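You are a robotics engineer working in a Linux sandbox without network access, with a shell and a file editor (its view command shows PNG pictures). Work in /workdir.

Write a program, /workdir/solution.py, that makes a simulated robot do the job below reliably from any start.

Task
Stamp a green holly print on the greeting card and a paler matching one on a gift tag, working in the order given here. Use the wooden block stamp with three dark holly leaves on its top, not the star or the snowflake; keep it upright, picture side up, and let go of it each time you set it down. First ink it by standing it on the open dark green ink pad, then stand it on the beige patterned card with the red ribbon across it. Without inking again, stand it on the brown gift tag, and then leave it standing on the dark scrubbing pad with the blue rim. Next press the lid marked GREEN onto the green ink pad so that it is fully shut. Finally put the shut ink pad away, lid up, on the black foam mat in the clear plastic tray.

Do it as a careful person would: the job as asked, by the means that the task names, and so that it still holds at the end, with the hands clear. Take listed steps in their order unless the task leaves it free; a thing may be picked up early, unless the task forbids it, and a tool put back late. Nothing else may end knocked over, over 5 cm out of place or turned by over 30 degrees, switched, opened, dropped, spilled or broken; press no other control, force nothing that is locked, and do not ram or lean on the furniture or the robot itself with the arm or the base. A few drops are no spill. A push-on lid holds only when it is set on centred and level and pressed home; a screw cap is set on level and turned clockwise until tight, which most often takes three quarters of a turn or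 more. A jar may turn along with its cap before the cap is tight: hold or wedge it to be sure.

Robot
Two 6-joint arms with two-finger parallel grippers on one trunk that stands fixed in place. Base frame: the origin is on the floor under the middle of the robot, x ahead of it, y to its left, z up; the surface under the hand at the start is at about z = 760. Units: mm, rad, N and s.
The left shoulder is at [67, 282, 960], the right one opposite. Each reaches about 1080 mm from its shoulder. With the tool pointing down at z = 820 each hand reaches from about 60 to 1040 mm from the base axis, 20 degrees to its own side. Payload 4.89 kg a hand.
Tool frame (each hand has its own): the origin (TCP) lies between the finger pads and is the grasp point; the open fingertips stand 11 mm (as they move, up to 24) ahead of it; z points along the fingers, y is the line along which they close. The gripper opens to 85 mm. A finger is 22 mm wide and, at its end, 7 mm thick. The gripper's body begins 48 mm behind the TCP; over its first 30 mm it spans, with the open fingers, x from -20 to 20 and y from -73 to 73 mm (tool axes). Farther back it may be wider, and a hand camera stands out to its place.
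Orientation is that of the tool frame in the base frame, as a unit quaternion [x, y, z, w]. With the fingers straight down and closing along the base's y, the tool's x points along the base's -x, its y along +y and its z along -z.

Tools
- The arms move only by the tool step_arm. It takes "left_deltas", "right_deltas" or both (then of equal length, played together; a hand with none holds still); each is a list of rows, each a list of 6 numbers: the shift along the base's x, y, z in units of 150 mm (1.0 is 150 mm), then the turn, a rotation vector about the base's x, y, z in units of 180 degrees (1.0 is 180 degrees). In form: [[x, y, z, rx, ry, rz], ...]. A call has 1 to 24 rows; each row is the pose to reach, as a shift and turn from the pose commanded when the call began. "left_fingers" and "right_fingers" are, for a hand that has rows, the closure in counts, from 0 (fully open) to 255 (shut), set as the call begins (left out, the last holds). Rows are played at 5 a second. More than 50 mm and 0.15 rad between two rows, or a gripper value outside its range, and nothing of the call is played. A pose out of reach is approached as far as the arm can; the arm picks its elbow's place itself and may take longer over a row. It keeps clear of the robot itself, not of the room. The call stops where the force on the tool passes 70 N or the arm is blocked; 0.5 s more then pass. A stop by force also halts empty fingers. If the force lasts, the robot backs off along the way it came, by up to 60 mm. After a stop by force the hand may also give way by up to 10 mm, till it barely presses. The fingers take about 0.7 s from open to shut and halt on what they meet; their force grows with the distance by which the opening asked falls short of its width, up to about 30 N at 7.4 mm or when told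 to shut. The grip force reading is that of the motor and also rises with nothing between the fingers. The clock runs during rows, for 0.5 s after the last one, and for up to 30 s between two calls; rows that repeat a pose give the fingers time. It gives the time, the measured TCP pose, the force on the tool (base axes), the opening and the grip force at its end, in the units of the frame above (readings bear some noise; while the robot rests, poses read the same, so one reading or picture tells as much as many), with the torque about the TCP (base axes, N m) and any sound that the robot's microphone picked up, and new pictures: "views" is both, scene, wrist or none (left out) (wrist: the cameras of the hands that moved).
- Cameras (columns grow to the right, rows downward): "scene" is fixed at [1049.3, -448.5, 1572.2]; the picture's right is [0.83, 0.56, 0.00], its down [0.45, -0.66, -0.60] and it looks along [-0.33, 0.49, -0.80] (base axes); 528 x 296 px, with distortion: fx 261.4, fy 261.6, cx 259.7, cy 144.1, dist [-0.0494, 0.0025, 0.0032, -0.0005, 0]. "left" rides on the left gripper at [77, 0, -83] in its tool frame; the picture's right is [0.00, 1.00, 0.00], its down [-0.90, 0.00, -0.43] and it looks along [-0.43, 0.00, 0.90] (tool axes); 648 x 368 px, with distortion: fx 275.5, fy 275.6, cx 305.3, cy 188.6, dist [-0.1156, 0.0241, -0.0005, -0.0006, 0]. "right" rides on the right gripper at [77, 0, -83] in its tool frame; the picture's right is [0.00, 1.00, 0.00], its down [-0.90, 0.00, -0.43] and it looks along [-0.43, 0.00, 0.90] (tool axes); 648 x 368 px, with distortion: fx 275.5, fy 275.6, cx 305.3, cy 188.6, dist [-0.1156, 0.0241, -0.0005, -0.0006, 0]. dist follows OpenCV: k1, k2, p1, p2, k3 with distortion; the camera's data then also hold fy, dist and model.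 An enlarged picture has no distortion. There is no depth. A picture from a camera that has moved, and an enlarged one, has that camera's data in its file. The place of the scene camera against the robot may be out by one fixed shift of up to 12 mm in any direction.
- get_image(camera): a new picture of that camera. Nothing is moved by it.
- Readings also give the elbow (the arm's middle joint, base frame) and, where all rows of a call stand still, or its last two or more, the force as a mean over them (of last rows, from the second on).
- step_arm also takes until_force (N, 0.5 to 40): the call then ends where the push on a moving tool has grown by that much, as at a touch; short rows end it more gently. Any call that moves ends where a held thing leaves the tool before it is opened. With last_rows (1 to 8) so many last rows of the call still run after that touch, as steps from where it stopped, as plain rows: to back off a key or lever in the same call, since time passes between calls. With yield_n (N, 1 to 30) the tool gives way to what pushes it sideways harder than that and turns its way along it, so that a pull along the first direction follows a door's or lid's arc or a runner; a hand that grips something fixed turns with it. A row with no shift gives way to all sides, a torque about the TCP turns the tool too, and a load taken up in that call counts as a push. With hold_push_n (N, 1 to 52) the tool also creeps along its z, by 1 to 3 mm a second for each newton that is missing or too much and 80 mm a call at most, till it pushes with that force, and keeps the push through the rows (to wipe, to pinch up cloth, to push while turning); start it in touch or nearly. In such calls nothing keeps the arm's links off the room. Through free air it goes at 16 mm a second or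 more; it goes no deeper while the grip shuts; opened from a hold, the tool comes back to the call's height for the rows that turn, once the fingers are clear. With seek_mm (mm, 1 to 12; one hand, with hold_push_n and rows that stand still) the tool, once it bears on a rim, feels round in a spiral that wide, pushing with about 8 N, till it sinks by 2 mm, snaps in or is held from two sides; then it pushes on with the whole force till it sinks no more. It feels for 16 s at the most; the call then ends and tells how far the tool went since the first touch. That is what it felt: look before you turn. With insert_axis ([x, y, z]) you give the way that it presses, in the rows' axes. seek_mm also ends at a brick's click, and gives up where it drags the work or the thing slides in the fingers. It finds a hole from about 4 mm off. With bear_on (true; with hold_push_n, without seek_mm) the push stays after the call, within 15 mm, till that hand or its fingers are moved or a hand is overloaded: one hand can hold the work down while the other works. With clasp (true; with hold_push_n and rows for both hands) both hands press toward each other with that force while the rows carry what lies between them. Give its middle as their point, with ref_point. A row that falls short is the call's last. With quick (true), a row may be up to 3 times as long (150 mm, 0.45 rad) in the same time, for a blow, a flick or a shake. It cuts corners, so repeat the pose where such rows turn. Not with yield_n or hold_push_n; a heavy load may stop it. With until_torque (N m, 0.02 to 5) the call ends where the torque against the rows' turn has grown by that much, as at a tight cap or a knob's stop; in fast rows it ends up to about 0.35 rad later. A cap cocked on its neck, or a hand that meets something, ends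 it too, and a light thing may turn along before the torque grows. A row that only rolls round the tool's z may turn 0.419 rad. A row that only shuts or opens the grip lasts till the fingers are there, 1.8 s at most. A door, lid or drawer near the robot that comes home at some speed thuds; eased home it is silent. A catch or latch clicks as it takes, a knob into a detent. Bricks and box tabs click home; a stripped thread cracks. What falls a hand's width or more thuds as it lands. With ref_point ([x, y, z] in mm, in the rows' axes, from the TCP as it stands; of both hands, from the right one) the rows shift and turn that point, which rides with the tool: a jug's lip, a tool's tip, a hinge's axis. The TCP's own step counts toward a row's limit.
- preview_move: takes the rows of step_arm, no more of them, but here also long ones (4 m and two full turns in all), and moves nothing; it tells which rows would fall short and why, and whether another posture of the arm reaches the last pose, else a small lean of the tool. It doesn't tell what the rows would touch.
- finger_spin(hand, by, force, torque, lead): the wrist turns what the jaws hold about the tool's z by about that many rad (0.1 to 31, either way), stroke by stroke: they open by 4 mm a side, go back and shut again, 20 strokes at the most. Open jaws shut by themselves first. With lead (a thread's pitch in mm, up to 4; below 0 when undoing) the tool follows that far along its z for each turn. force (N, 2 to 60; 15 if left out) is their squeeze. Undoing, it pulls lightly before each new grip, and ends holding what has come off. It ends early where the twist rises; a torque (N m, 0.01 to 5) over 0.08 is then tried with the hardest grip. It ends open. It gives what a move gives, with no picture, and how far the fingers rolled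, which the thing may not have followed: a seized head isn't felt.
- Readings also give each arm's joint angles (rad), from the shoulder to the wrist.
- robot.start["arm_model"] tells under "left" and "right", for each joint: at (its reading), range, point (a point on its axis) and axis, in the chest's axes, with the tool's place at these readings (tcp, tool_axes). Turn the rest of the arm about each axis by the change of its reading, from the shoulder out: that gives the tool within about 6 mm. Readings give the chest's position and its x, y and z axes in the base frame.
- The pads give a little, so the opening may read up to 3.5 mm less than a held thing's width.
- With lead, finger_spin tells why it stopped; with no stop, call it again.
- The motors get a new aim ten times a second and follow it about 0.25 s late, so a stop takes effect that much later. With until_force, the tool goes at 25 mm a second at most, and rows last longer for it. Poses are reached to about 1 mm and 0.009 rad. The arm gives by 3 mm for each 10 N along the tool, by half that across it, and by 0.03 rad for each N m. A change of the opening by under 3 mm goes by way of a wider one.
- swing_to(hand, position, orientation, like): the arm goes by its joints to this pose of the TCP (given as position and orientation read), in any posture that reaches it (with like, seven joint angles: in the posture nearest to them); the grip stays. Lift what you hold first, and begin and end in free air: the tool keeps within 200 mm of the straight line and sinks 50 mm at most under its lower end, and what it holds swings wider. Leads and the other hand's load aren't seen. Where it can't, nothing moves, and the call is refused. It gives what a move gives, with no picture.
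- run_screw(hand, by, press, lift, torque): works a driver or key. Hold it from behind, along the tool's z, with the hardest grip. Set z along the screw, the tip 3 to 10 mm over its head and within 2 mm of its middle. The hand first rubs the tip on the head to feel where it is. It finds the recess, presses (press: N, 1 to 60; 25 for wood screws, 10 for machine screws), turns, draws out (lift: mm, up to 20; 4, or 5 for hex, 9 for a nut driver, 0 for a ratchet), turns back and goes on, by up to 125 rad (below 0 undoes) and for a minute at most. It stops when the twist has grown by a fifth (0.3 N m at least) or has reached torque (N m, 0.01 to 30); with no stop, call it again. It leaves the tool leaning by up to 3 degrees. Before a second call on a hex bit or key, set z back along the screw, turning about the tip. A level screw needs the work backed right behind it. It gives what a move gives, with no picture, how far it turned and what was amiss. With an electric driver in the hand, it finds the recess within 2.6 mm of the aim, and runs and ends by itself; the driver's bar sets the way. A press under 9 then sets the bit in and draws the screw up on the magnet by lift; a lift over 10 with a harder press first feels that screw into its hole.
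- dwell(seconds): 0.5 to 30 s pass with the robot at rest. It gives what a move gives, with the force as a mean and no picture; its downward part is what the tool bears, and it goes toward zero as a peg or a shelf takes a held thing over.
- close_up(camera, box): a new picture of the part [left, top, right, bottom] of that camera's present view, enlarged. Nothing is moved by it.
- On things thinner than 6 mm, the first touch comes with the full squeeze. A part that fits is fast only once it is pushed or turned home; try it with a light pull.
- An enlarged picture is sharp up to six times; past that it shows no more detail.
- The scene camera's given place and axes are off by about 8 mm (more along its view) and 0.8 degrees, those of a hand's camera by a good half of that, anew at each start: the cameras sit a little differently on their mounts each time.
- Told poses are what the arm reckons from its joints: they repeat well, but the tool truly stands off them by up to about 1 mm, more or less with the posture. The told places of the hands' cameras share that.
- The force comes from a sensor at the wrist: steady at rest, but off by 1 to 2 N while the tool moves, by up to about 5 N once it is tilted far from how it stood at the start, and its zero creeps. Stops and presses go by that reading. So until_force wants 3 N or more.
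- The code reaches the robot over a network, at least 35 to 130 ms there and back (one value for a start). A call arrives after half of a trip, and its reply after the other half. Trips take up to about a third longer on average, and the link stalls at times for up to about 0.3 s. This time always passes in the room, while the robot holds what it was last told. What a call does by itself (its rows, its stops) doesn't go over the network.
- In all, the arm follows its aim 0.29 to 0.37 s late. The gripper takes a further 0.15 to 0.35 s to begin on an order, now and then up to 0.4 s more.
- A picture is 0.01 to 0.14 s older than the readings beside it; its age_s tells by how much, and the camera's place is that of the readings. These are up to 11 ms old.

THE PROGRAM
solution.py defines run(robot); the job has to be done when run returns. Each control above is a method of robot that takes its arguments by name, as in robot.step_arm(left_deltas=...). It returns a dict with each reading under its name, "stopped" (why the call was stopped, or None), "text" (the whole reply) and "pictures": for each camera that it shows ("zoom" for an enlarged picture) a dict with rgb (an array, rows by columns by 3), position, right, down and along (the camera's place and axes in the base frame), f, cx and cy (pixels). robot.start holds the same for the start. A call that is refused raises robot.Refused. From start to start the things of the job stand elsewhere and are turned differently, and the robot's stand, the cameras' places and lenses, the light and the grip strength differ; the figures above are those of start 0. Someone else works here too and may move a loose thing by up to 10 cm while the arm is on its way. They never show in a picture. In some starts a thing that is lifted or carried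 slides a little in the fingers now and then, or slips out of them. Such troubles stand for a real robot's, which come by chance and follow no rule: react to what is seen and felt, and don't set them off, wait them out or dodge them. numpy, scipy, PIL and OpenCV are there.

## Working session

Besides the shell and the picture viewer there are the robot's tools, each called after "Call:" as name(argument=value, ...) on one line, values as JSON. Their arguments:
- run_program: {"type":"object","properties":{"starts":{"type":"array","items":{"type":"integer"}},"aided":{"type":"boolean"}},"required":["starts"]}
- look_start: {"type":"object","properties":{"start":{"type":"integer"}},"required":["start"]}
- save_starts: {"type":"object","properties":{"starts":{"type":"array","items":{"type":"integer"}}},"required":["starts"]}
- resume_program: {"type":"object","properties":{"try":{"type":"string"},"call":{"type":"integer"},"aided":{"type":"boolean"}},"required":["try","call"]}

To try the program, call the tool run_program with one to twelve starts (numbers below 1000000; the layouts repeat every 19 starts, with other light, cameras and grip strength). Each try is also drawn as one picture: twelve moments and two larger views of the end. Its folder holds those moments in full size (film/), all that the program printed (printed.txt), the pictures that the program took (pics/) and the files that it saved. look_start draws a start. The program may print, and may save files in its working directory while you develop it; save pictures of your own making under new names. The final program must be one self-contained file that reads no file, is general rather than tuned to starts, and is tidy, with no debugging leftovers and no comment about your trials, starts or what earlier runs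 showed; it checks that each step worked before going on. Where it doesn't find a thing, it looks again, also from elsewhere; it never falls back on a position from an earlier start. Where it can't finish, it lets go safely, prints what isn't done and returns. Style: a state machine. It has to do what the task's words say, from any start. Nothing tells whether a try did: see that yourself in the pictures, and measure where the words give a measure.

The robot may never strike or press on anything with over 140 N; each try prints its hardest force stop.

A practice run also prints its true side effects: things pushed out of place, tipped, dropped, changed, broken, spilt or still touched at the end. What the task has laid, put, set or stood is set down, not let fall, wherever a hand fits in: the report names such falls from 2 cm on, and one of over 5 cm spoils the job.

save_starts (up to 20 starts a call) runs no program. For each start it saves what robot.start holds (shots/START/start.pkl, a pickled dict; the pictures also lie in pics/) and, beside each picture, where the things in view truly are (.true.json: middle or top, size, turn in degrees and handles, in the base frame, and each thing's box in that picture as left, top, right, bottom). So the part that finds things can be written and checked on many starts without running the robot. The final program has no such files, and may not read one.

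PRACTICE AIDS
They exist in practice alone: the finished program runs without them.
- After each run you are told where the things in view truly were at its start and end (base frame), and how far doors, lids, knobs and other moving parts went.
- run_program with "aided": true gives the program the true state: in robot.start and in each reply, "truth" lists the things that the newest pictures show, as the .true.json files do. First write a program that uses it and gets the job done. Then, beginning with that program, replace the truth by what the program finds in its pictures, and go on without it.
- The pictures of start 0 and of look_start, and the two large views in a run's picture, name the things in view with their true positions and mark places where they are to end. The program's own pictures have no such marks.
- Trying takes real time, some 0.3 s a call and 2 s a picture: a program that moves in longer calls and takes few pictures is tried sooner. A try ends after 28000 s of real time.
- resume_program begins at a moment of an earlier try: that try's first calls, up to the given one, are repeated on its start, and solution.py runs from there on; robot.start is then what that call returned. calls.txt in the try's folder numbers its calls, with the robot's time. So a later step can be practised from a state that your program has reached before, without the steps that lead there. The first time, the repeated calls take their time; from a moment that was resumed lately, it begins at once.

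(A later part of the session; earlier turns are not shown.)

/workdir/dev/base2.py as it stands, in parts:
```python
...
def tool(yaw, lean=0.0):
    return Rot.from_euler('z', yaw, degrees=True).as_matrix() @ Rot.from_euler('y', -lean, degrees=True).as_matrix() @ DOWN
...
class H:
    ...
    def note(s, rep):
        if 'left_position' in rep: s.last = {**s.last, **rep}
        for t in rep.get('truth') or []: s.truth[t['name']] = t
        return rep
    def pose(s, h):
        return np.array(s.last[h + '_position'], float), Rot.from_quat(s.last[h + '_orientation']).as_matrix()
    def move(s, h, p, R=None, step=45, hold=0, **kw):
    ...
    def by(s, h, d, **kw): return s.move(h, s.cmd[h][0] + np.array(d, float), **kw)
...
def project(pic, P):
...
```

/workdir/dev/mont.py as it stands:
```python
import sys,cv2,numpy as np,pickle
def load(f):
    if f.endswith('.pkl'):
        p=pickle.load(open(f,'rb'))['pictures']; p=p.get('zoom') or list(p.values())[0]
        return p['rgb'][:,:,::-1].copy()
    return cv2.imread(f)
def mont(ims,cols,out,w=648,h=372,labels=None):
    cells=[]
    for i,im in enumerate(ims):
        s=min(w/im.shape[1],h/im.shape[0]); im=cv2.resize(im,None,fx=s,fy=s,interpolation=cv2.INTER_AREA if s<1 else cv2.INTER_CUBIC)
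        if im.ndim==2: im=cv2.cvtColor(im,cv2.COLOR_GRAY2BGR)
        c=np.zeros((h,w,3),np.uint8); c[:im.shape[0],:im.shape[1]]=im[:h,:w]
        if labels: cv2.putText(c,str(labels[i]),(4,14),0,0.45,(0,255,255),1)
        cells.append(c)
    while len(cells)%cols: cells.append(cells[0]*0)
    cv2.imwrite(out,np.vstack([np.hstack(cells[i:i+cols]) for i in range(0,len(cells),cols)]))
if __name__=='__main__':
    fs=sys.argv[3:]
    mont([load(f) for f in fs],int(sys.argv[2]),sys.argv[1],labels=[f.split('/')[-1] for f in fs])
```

View /workdir/view/m.png

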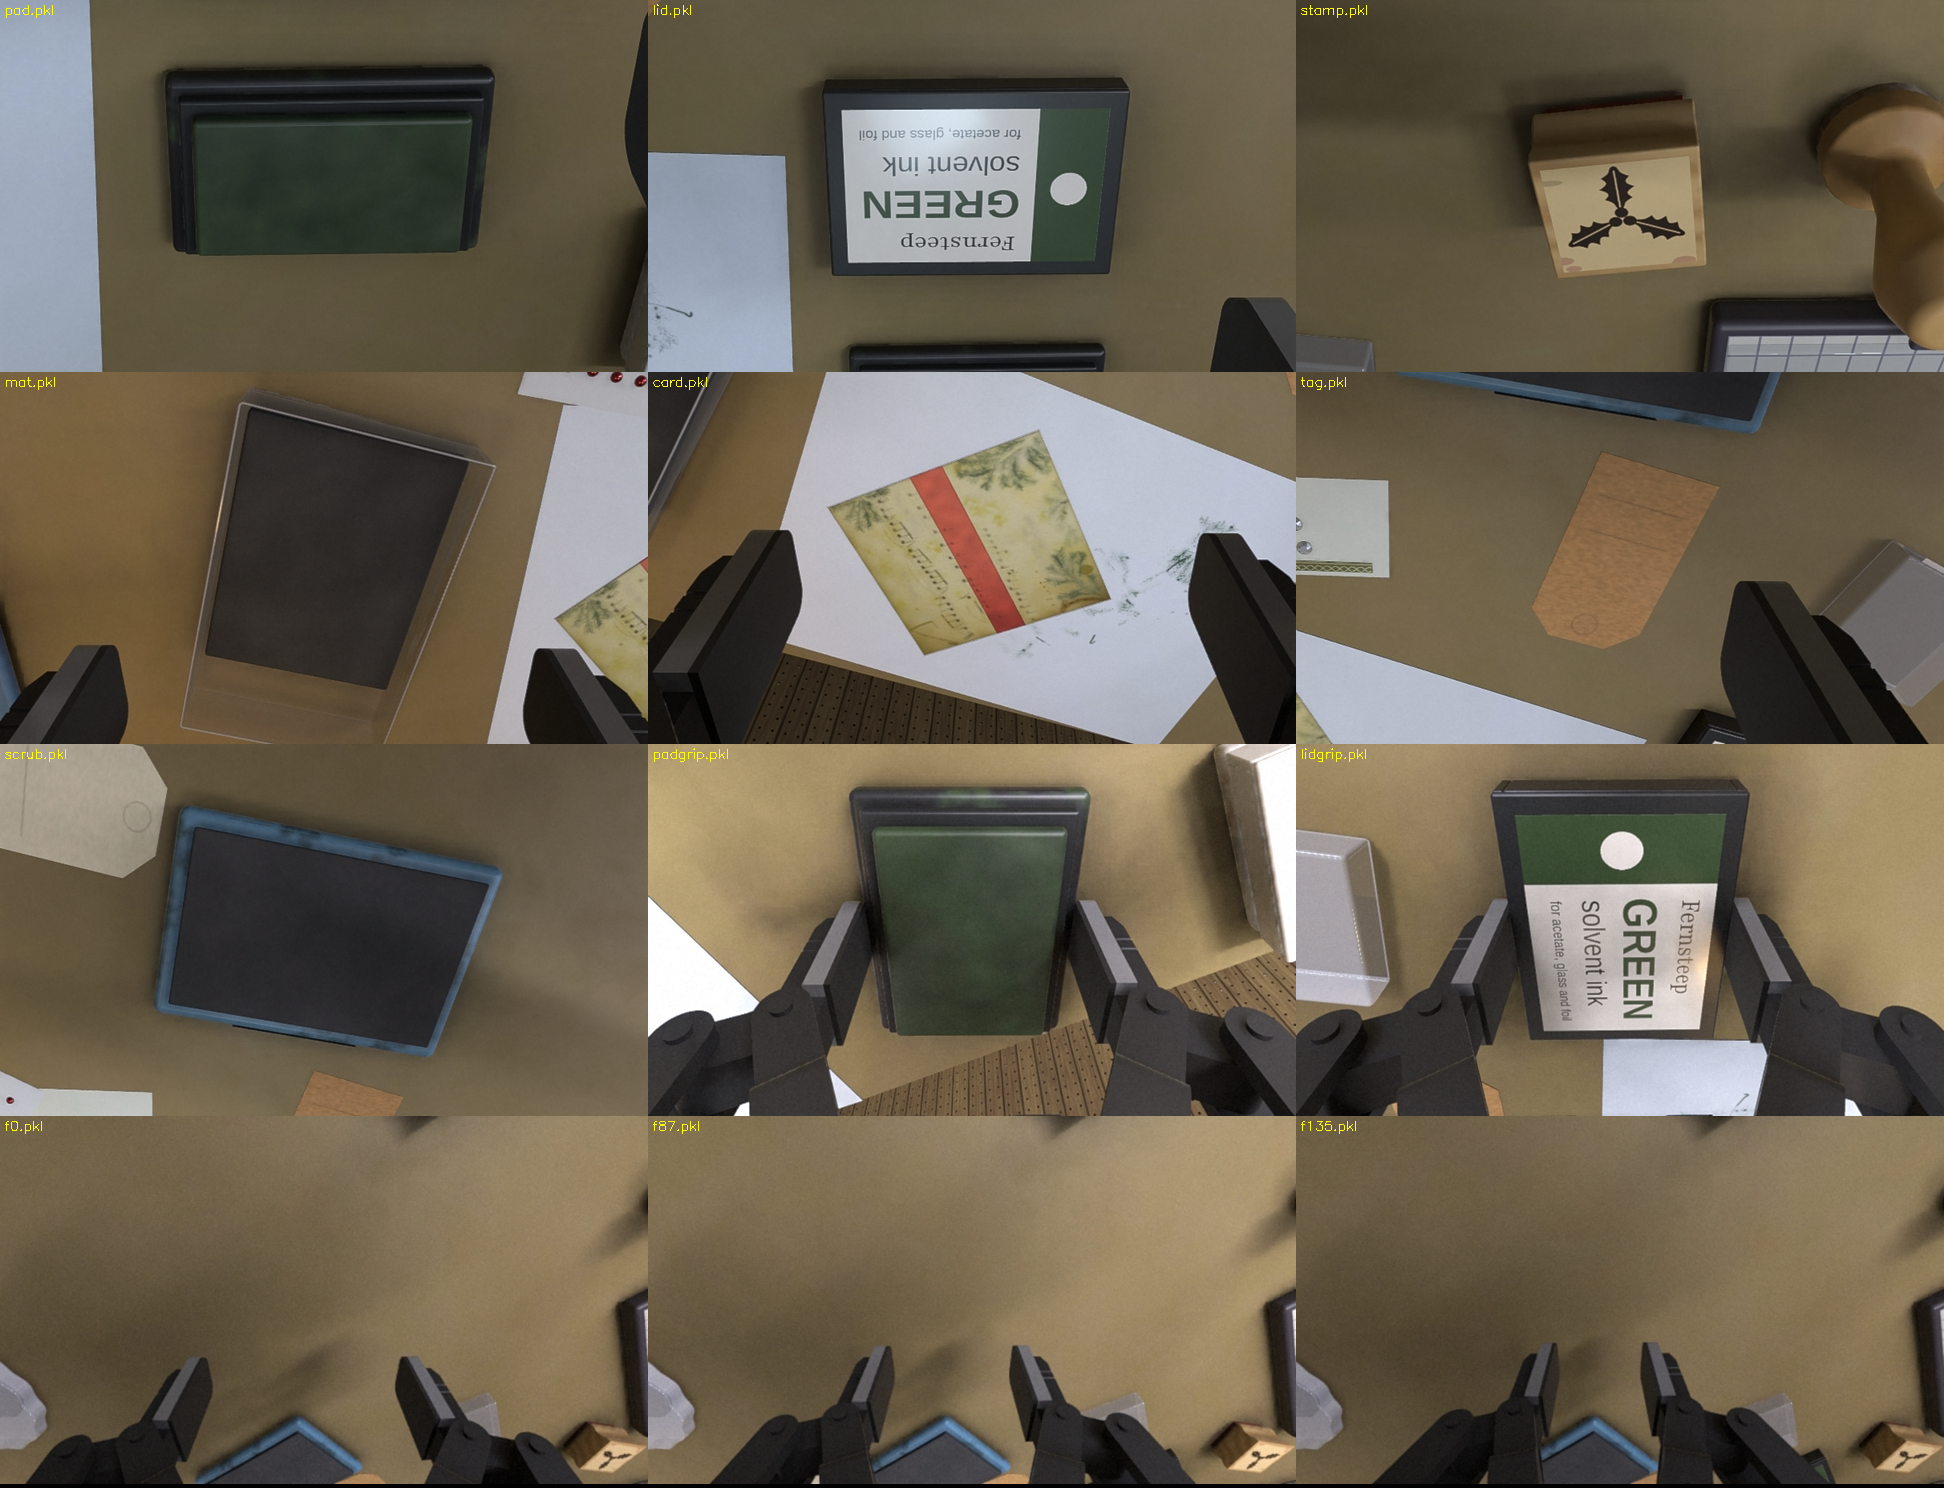

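```bash
cd /workdir; cat runs/009_start3/pics/067_left.json; echo; cat runs/009_start3/pics/068_zoom.json; echo
cat > dev/collect.py <<'E'
def run(robot):
    h = H(robot); data = []
    def C(n): return np.array(h.truth[n]['centre'], float)
    def shot(side, tag, P=None, half=0):
        r = h.note(robot.get_image(camera=side)); pic = r['pictures'][side]
        e = dict(tag=tag, side=side, pic=pic, pose=h.pose(side), width=h.last[side + '_width'], truth=dict(h.truth))
        if P is not None:
            u, v = project(pic, P); d = np.linalg.norm(P - pic['position']); k = half * 275 / d
            box = [max(0, int(u - k * 1.76)), max(0, int(v - k)), min(648, int(u + k * 1.76)), min(368, int(v + k))]
            try: e['zoom'] = h.note(robot.close_up(camera=side, box=box))['pictures']['zoom']
            except Exception as x: print('zoom', x)
        data.append(e)
    def go(side, p, yaw, lean):
        r = h.move(side, p, tool(yaw, lean), hold=1)
        if r['stopped'] or 'out of reach' in r['text']: print('short', side, p, yaw, lean, r['stopped'])
    def lean_for(side, p, yaw):
        B = np.array([60, 420 if side == 'left' else -420, 960.])
        for lean in range(0, 41, 4):
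            z = tool(yaw, lean)[:, 2]; W = np.array(p) - 242 * z - B
            r = np.sqrt(W[0] ** 2 + W[1] ** 2 - 134 ** 2)
            if np.hypot(r - 100 * np.cos(np.radians(lean)), W[2] - 100 * np.sin(np.radians(lean))) < 805: break
        return lean
    for p, yaw, lean in [((720, -230, 960), 65, 0), ((740, -200, 960), -65, 0), ((700, -230, 1020), 0, 5), ((560, -330, 1020), 10, -5)]:
        go('right', p, yaw, lean); shot('right', 'survey')
    for p, yaw, lean in [((520, 200, 1020), 0, -5), ((720, 170, 1020), 0, 5), ((760, 130, 960), -70, 0), ((760, 200, 960), 65, 0)]:
        go('left', p, yaw, lean); shot('left', 'survey')
    for n, half in [('holly stamp', 45), ('green ink pad', 65), ('green ink pad lid', 65), ('acetate card front', 90), ('kraft gift tag', 65), ('stamp scrubbing pad', 90), ('black foam stamping mat', 95)]:
        side = 'right' if 'mat' in n else 'left'
        if n not in h.truth: print('no truth', n); continue
        if side == 'right': go('left', (520, 300, 1000), 0, 0)
        c = C(n); B = np.array([60, 420 if side == 'left' else -420.]); d = c[:2] - B; rho = np.linalg.norm(d)
        yaw = np.degrees(np.arctan2(d[1], d[0]))
        p = np.r_[B + d / rho * min(rho + 10, 870), 890]
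        go(side, p, yaw, lean_for(side, p, yaw)); shot(side, 'look ' + n, C(n), half)
        p = np.r_[C(n)[:2], 845]
        go(side, p, yaw, lean_for(side, p, yaw)); shot(side, 'low ' + n, C(n), half)
        h.by(side, [-20, 0, 45])
    first = {}
    for e in data:
        for n, t in e['truth'].items():
            if n in first and np.linalg.norm(np.array(t['centre']) - first[n]) > 3: print('MOVED', n, first[n], t['centre'], 'at', e['tag'])
            first[n] = t['centre']
    pickle.dump(data, open('data.pkl', 'wb'))
E
cat dev/base2.py dev/collect.py > solution.py; grep -l "green ink pad lid" shots/*/pics/*.true.json | wc -l
```

```text
{"position": [648.2, 49.6, 932.4], "right": [0.0015, 1.0, 0.0015], "down": [0.9035, -0.002, 0.4287], "along": [0.4287, 0.0007, -0.9035], "f": 275.5, "cx": 305.3, "cy": 188.6, "fy": 275.6, "dist": [-0.1156, 0.0241, -0.0005, -0.0006, 0], "model": "radial", "age_s": 0.113}
{"position": [647.9, 49.5, 932.6], "right": [0.0018, 1.0, 0.0013], "down": [0.9028, -0.0022, 0.4301], "along": [0.4301, 0.0004, -0.9028], "f": 1126.9, "cx": 329.2, "cy": 213.3, "age_s": 0.113}
15
```

Call:
run_program(starts=[19,5], aided=true)

```text
start 19: the program ran to its end; ended at 59 s after 66 calls; force stops 0; side effects: none; picture: runs/010_start19/film.png
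truly, at the start (base frame, mm): holly stamp middle [638.0, 332.0, 772.0], turned -83.0 degrees; green ink pad middle [955.0, 214.0, 768.0], turned -90.0 degrees; acetate card front middle [945.0, -32.0, 761.0], turned -137.0 degrees; kraft gift tag middle [755.0, 89.0, 760.0], turned -88.0 degrees; stamp scrubbing pad middle [651.0, 35.0, 767.0], turned 100.0 degrees; black foam stamping mat middle [905.0, -235.0, 770.0], turned -103.0 degrees; felt ink blender middle [632.0, 400.0, 793.0], turned -90.0 degrees; scalloped stamp block middle [480.0, -100.0, 772.0], turned -90.0 degrees; square stamp block middle [740.0, 215.0, 766.0], turned -99.0 degrees; star stamp middle [500.0, 300.0, 772.0], turned -90.0 degrees; cream gift tag middle [635.0, -90.0, 760.0], turned 7.0 degrees; snowflake stamp middle [500.0, 400.0, 772.0], turned -90.0 degrees; stamping platform lid middle [780.0, 440.0, 780.0], turned to -0.2 degrees (shut 0.0, open 115.0); greeting cling stamp middle [775.0, 440.0, 775.0], turned -90.0 degrees; eraser middle [630.0, 490.0, 766.0], turned -70.0 degrees; stamping platform middle [780.0, 440.0, 772.0], turned -90.0 degrees
truly, at the end (base frame, mm): holly stamp middle [638.0, 332.0, 772.0], turned -83.0 degrees; green ink pad middle [955.0, 214.0, 768.0], turned -90.0 degrees; acetate card front middle [945.0, -32.0, 761.0], turned -137.0 degrees; kraft gift tag middle [755.0, 89.0, 760.0], turned -88.0 degrees; stamp scrubbing pad middle [651.0, 35.0, 767.0], turned 100.0 degrees; black foam stamping mat middle [905.0, -235.0, 770.0], turned -103.0 degrees; clear plastic tray middle [920.0, -238.0, 775.0], turned -104.0 degrees; red pearl sticker middle [816.0, -133.0, 762.0], turned -90.0 degrees; red pearl sticker middle [806.0, -131.0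, 762.0], turned -90.0 degrees; red pearl sticker middle [818.0, -122.0, 762.0], turned -90.0 degrees; red pearl sticker middle [808.0, -121.0, 762.0], turned -90.0 degrees; red pearl sticker middle [821.0, -112.0, 762.0], turned -90.0 degrees; red pearl sticker middle [797.0, -119.0, 762.0], turned -90.0 degrees; red pearl sticker middle [810.0, -110.0, 762.0], turned -90.0 degrees; red pearl sticker middle [822.0, -101.0, 762.0], turned -90.0 degrees; red pearl sticker middle [799.0, -108.0, 762.0], turned -90.0 degrees
truly, parts that move: stamping platform lid turns from 0 (shut) to 115 (open) degrees: -0.2 at the start, -0.2 to -0.2 on the way, -0.2 at the end; stamp cleaner pump slides from 0 (shut) to 6 (open) mm: -0 at the start, -0 to -0 on the way, -0 at the end; seal press lever turns from 24 (shut) to 0 (open) degrees: 24 at the start, 24 to 24 on the way, 24 at the end
MOVED silver gem sticker [784.0, -40.0, 761.0] [805.0, -63.0, 761.0] at survey
MOVED silver gem sticker [805.0, -63.0, 761.0] [793.0, -34.0, 761.0] at low green ink pad lid
MOVED silver gem sticker [793.0, -34.0, 761.0] [792.0, -67.0, 761.0] at look acetate card front
MOVED red pearl sticker [826.0, -80.0, 762.0] [818.0, -122.0, 762.0] at low acetate card front
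MOVED silver gem sticker [792.0, -67.0, 761.0] [798.0, -49.0, 761.0] at low acetate card front
MOVED red pearl sticker [818.0, -122.0, 762.0] [822.0, -101.0, 762.0] at look kraft gift tag
MOVED silver gem sticker [798.0, -49.0, 761.0] [784.0, -40.0, 761.0] at look kraft gift tag
MOVED red pearl sticker [822.0, -101.0, 762.0] [812.0, -100.0, 762.0] at look black foam stamping mat

start 5: the program ran to its end; ended at 64 s after 66 calls; force stops 0; side effects: none; picture: runs/010_start5/film.png
truly, at the start (base frame, mm): holly stamp middle [641.0, 241.0, 772.0], turned 107.0 degrees; green ink pad middle [916.0, 194.0, 768.0], turned -53.0 degrees; acetate card front middle [895.0, -82.0, 761.0], turned -137.0 degrees; kraft gift tag middle [573.0, 147.0, 760.0], turned 19.0 degrees; stamp scrubbing pad middle [569.0, -11.0, 767.0], turned -74.0 degrees; black foam stamping mat middle [855.0, -285.0, 770.0], turned -103.0 degrees; stamping platform lid middle [730.0, 390.0, 780.0], turned to -0.2 degrees (shut 0.0, open 115.0); greeting cling stamp middle [725.0, 390.0, 775.0], turned -90.0 degrees; stamping platform middle [730.0, 390.0, 772.0], turned -90.0 degrees; felt ink blender middle [582.0, 350.0, 793.0], turned -90.0 degrees; square stamp block middle [690.0, 165.0, 766.0], turned -99.0 degrees; embossing machine crank middle [775.0, 556.0, 906.0], turned to 0.0 degrees (shut 0.0, open 360.0); green ink pad lid middle [800.0, 160.0, 766.0], turned -90.0 degrees; scalloped stamp block middle [430.0, -150.0, 772.0], turned -90.0 degrees; eraser middle [580.0, 440.0, 766.0], turned -70.0 degrees; cream gift tag middle [585.0, -140.0, 760.0], turned 7.0 degrees
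truly, at the end (base frame, mm): holly stamp middle [641.0, 241.0, 772.0], turned 107.0 degrees; green ink pad middle [916.0, 194.0, 768.0], turned -53.0 degrees; acetate card front middle [895.0, -82.0, 761.0], turned -137.0 degrees; kraft gift tag middle [573.0, 147.0, 760.0], turned 19.0 degrees; stamp scrubbing pad middle [569.0, -11.0, 767.0], turned -74.0 degrees; black foam stamping mat middle [855.0, -285.0, 770.0], turned -103.0 degrees; clear plastic tray middle [870.0, -288.0, 775.0], turned -104.0 degrees; red pearl sticker middle [766.0, -183.0, 762.0], turned -90.0 degrees; red pearl sticker middle [756.0, -181.0, 762.0], turned -90.0 degrees; red pearl sticker middle [768.0, -172.0, 762.0], turned -90.0 degrees; red pearl sticker middle [758.0, -170.0, 762.0], turned -90.0 degrees; red pearl sticker middle [771.0, -162.0, 762.0], turned -90.0 degrees; red pearl sticker middle [747.0, -169.0, 762.0], turned -90.0 degrees; red pearl sticker middle [760.0, -160.0, 762.0], turned -90.0 degrees; red pearl sticker middle [772.0, -151.0, 762.0], turned -90.0 degrees; red pearl sticker middle [749.0, -158.0, 762.0], turned -90.0 degrees
truly, parts that move: stamping platform lid turns from 0 (shut) to 115 (open) degrees: -0.2 at the start, -0.2 to -0.2 on the way, -0.2 at the end; embossing machine crank turns from 0 (shut) to 360 (open) degrees: 0 at the start, 0 to 0 on the way, 0 at the end; stamp cleaner pump slides from 0 (shut) to 6 (open) mm: -0 at the start, -0 to -0 on the way, -0 at the end; seal press lever turns from 24 (shut) to 0 (open) degrees: 24 at the start, 24 to 24 on the way, 24 at the end
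MOVED silver gem sticker [734.0, -90.0, 761.0] [742.0, -117.0, 761.0] at survey
MOVED silver gem sticker [742.0, -117.0, 761.0] [743.0, -84.0, 761.0] at low green ink pad lid
MOVED silver gem sticker [743.0, -84.0, 761.0] [742.0, -117.0, 761.0] at look acetate card front
MOVED silver gem sticker [742.0, -117.0, 761.0] [755.0, -113.0, 761.0] at low acetate card front
MOVED red pearl sticker [776.0, -130.0, 762.0] [762.0, -150.0, 762.0] at low acetate card front
MOVED red pearl sticker [762.0, -150.0, 762.0] [760.0, -160.0, 762.0] at look kraft gift tag
MOVED red pearl sticker [760.0, -160.0, 762.0] [762.0, -150.0, 762.0] at look black foam stamping mat
```

```bash
cd /workdir; cat runs/009_start5/printed.txt | cut -c1-220; head -20 runs/009_start5/calls.txt | cut -c1-200; python3 dev/mont.py view/m.png 3 runs/009_start5/pics/001_left.png runs/009_start5/pics/017_left.png runs/009_start5/pics/0[23]*_left.png
```

```text
PR ((25, 1), (10, 4), (10, 4))
set 14.3 [913.8 194.5 800.9] [ 0.15 -0.01 -0.01] [0.1, -0.6, 0.7] [0.09, -0.04, 0.02] 0.0 26.7 stopped in row 6 (left hand): the force on the tool changed by as much as was asked; the commanded pose now lies on the row's
press 16.3 [913.7 194.4 800.8] [ 0.03 -0.12 -0.02] [-5.4, 0.7, 21.9] [0.12, 0.24, 0.02] 0.0 26.6 None []
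open 19.1 [913.6 194.4 801.2] [ 0.15 -0.01 -0.01] [-0.4, -0.7, 0.3] [0.1, -0.07, 0.0] 54.0 0.0 None []
set 34.3 [872.4 -60.4 791.9] [ 0.11 -0.16 -0.05] [-0.1, -1.6, 0.8] [0.18, -0.1, 0.09] 39.9 36.3 stopped in row 5 (left hand): the force on the tool changed by as much as was asked; the commanded pose now lies on the row'
press 38.9 [872.4 -60.3 791.8] [ 0.   -0.14 -0.07] [-1.1, -0.7, 7.8] [0.14, 0.09, 0.05] 39.9 36.7 None []
open 41.2 [872.4 -60.3 791.8] [ 0.   -0.14 -0.07] [0.2, -1.5, 0.1] [0.21, -0.01, 0.07] 53.7 0.1 None []
set 55.5 [568.5 148.7 790.5] [ 0.   -0.    0.06] [0.2, -1.5, 1.6] [0.18, -0.04, 0.04] 39.9 37.0 stopped in row 5 (left hand): the force on the tool changed by as much as was asked; the commanded pose now lies on the row'
press 60.1 [568.4 148.7 790.5] [-0.11 -0.12 -0.09] [-2.3, -0.8, 12.5] [0.27, 0.13, 0.06] 39.9 36.8 None []
open 62.7 [568.4 148.7 790.5] [ 0.01 -0.12 -0.05] [-0.4, -1.4, -0.1] [0.18, -0.09, 0.05] 53.7 0.1 None []
set 75.6 [568.4 -10.7 809.2] [ 0.11 -0.01 -0.06] [0.2, -0.7, 1.1] [0.04, -0.08, 0.01] 39.9 36.8 stopped in row 3 (left hand): the force on the tool changed by as much as was asked; the commanded pose now lies on the row'
press 77.2 [568.5 -10.8 809.1] [ 0.1  -0.13 -0.06] [-1.3, 0.0, 4.4] [0.05, -0.16, 0.01] 39.9 36.4 None []
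open 79.7 [568.5 -10.8 809.2] [ 0.11 -0.01 -0.06] [-0.6, 0.0, 0.0] [0.01, -0.11, -0.01] 53.7 0.1 None []
1 0.1 s get_image
2 1.5 s step_arm
3 3.2 s step_arm
4 4.8 s step_arm
5 6.8 s step_arm
6 8.4 s step_arm
7 11.0 s step_arm
8 12.2 s step_arm
9 14.3 s step_arm
10 16.3 s step_arm
11 17.3 s step_arm
12 19.1 s step_arm
13 20.1 s step_arm
14 20.2 s get_image
15 21.2 s step_arm
16 23.0 s step_arm
17 24.6 s step_arm
18 26.6 s step_arm
19 28.2 s step_arm
20 31.2 s step_arm
```

View /workdir/runs/009_start5/film.png

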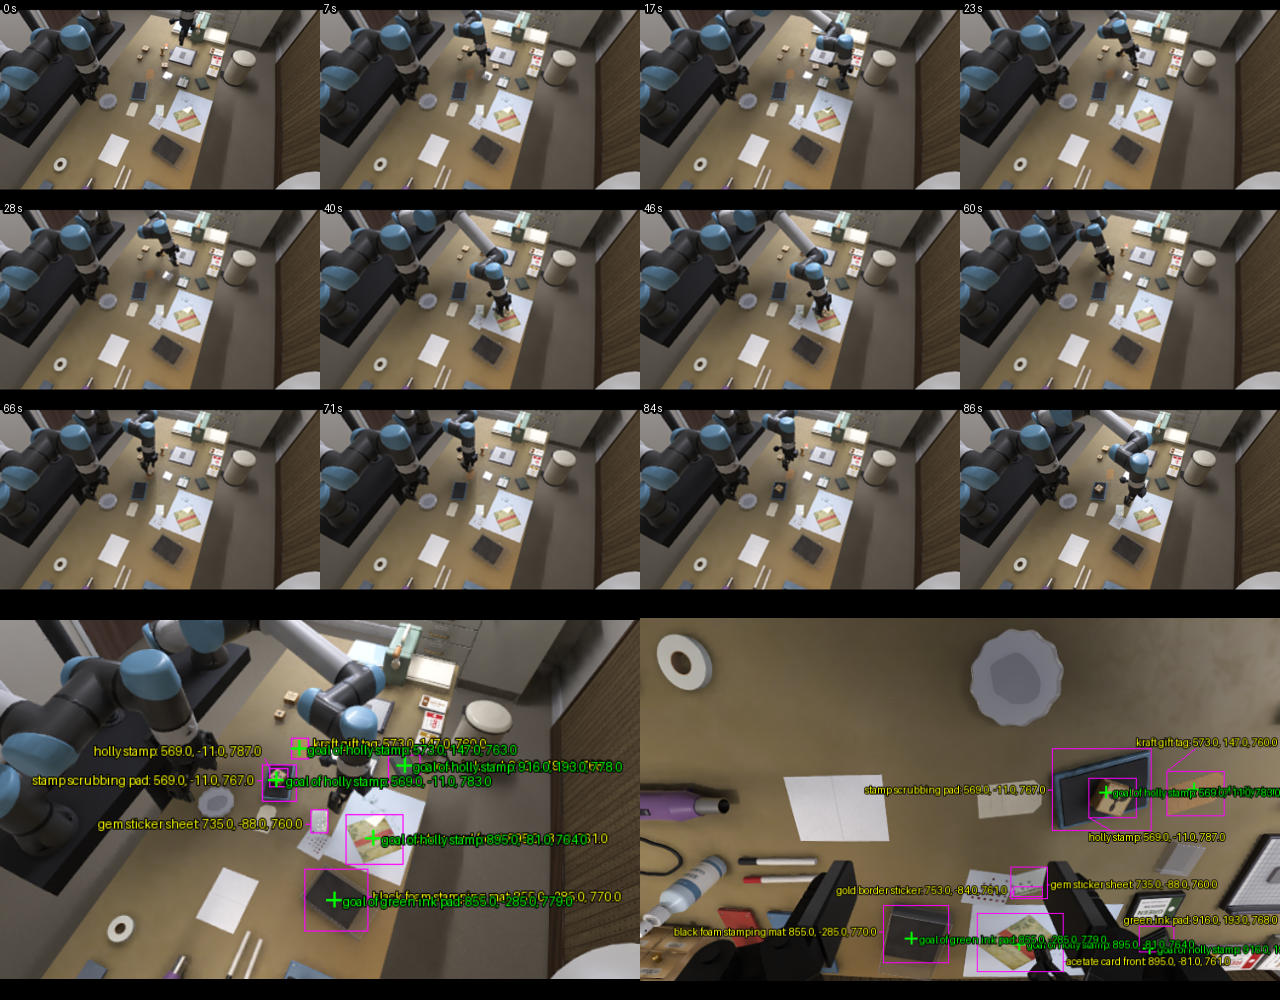

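```bash
cd /workdir; sed -i "s/if n in first and np/if 'sticker' not in n and n in first and np/; s/hold=1)/hold=2)/" dev/collect.py; cat dev/base2.py dev/collect.py > solution.py
```

```text
(no output)
```

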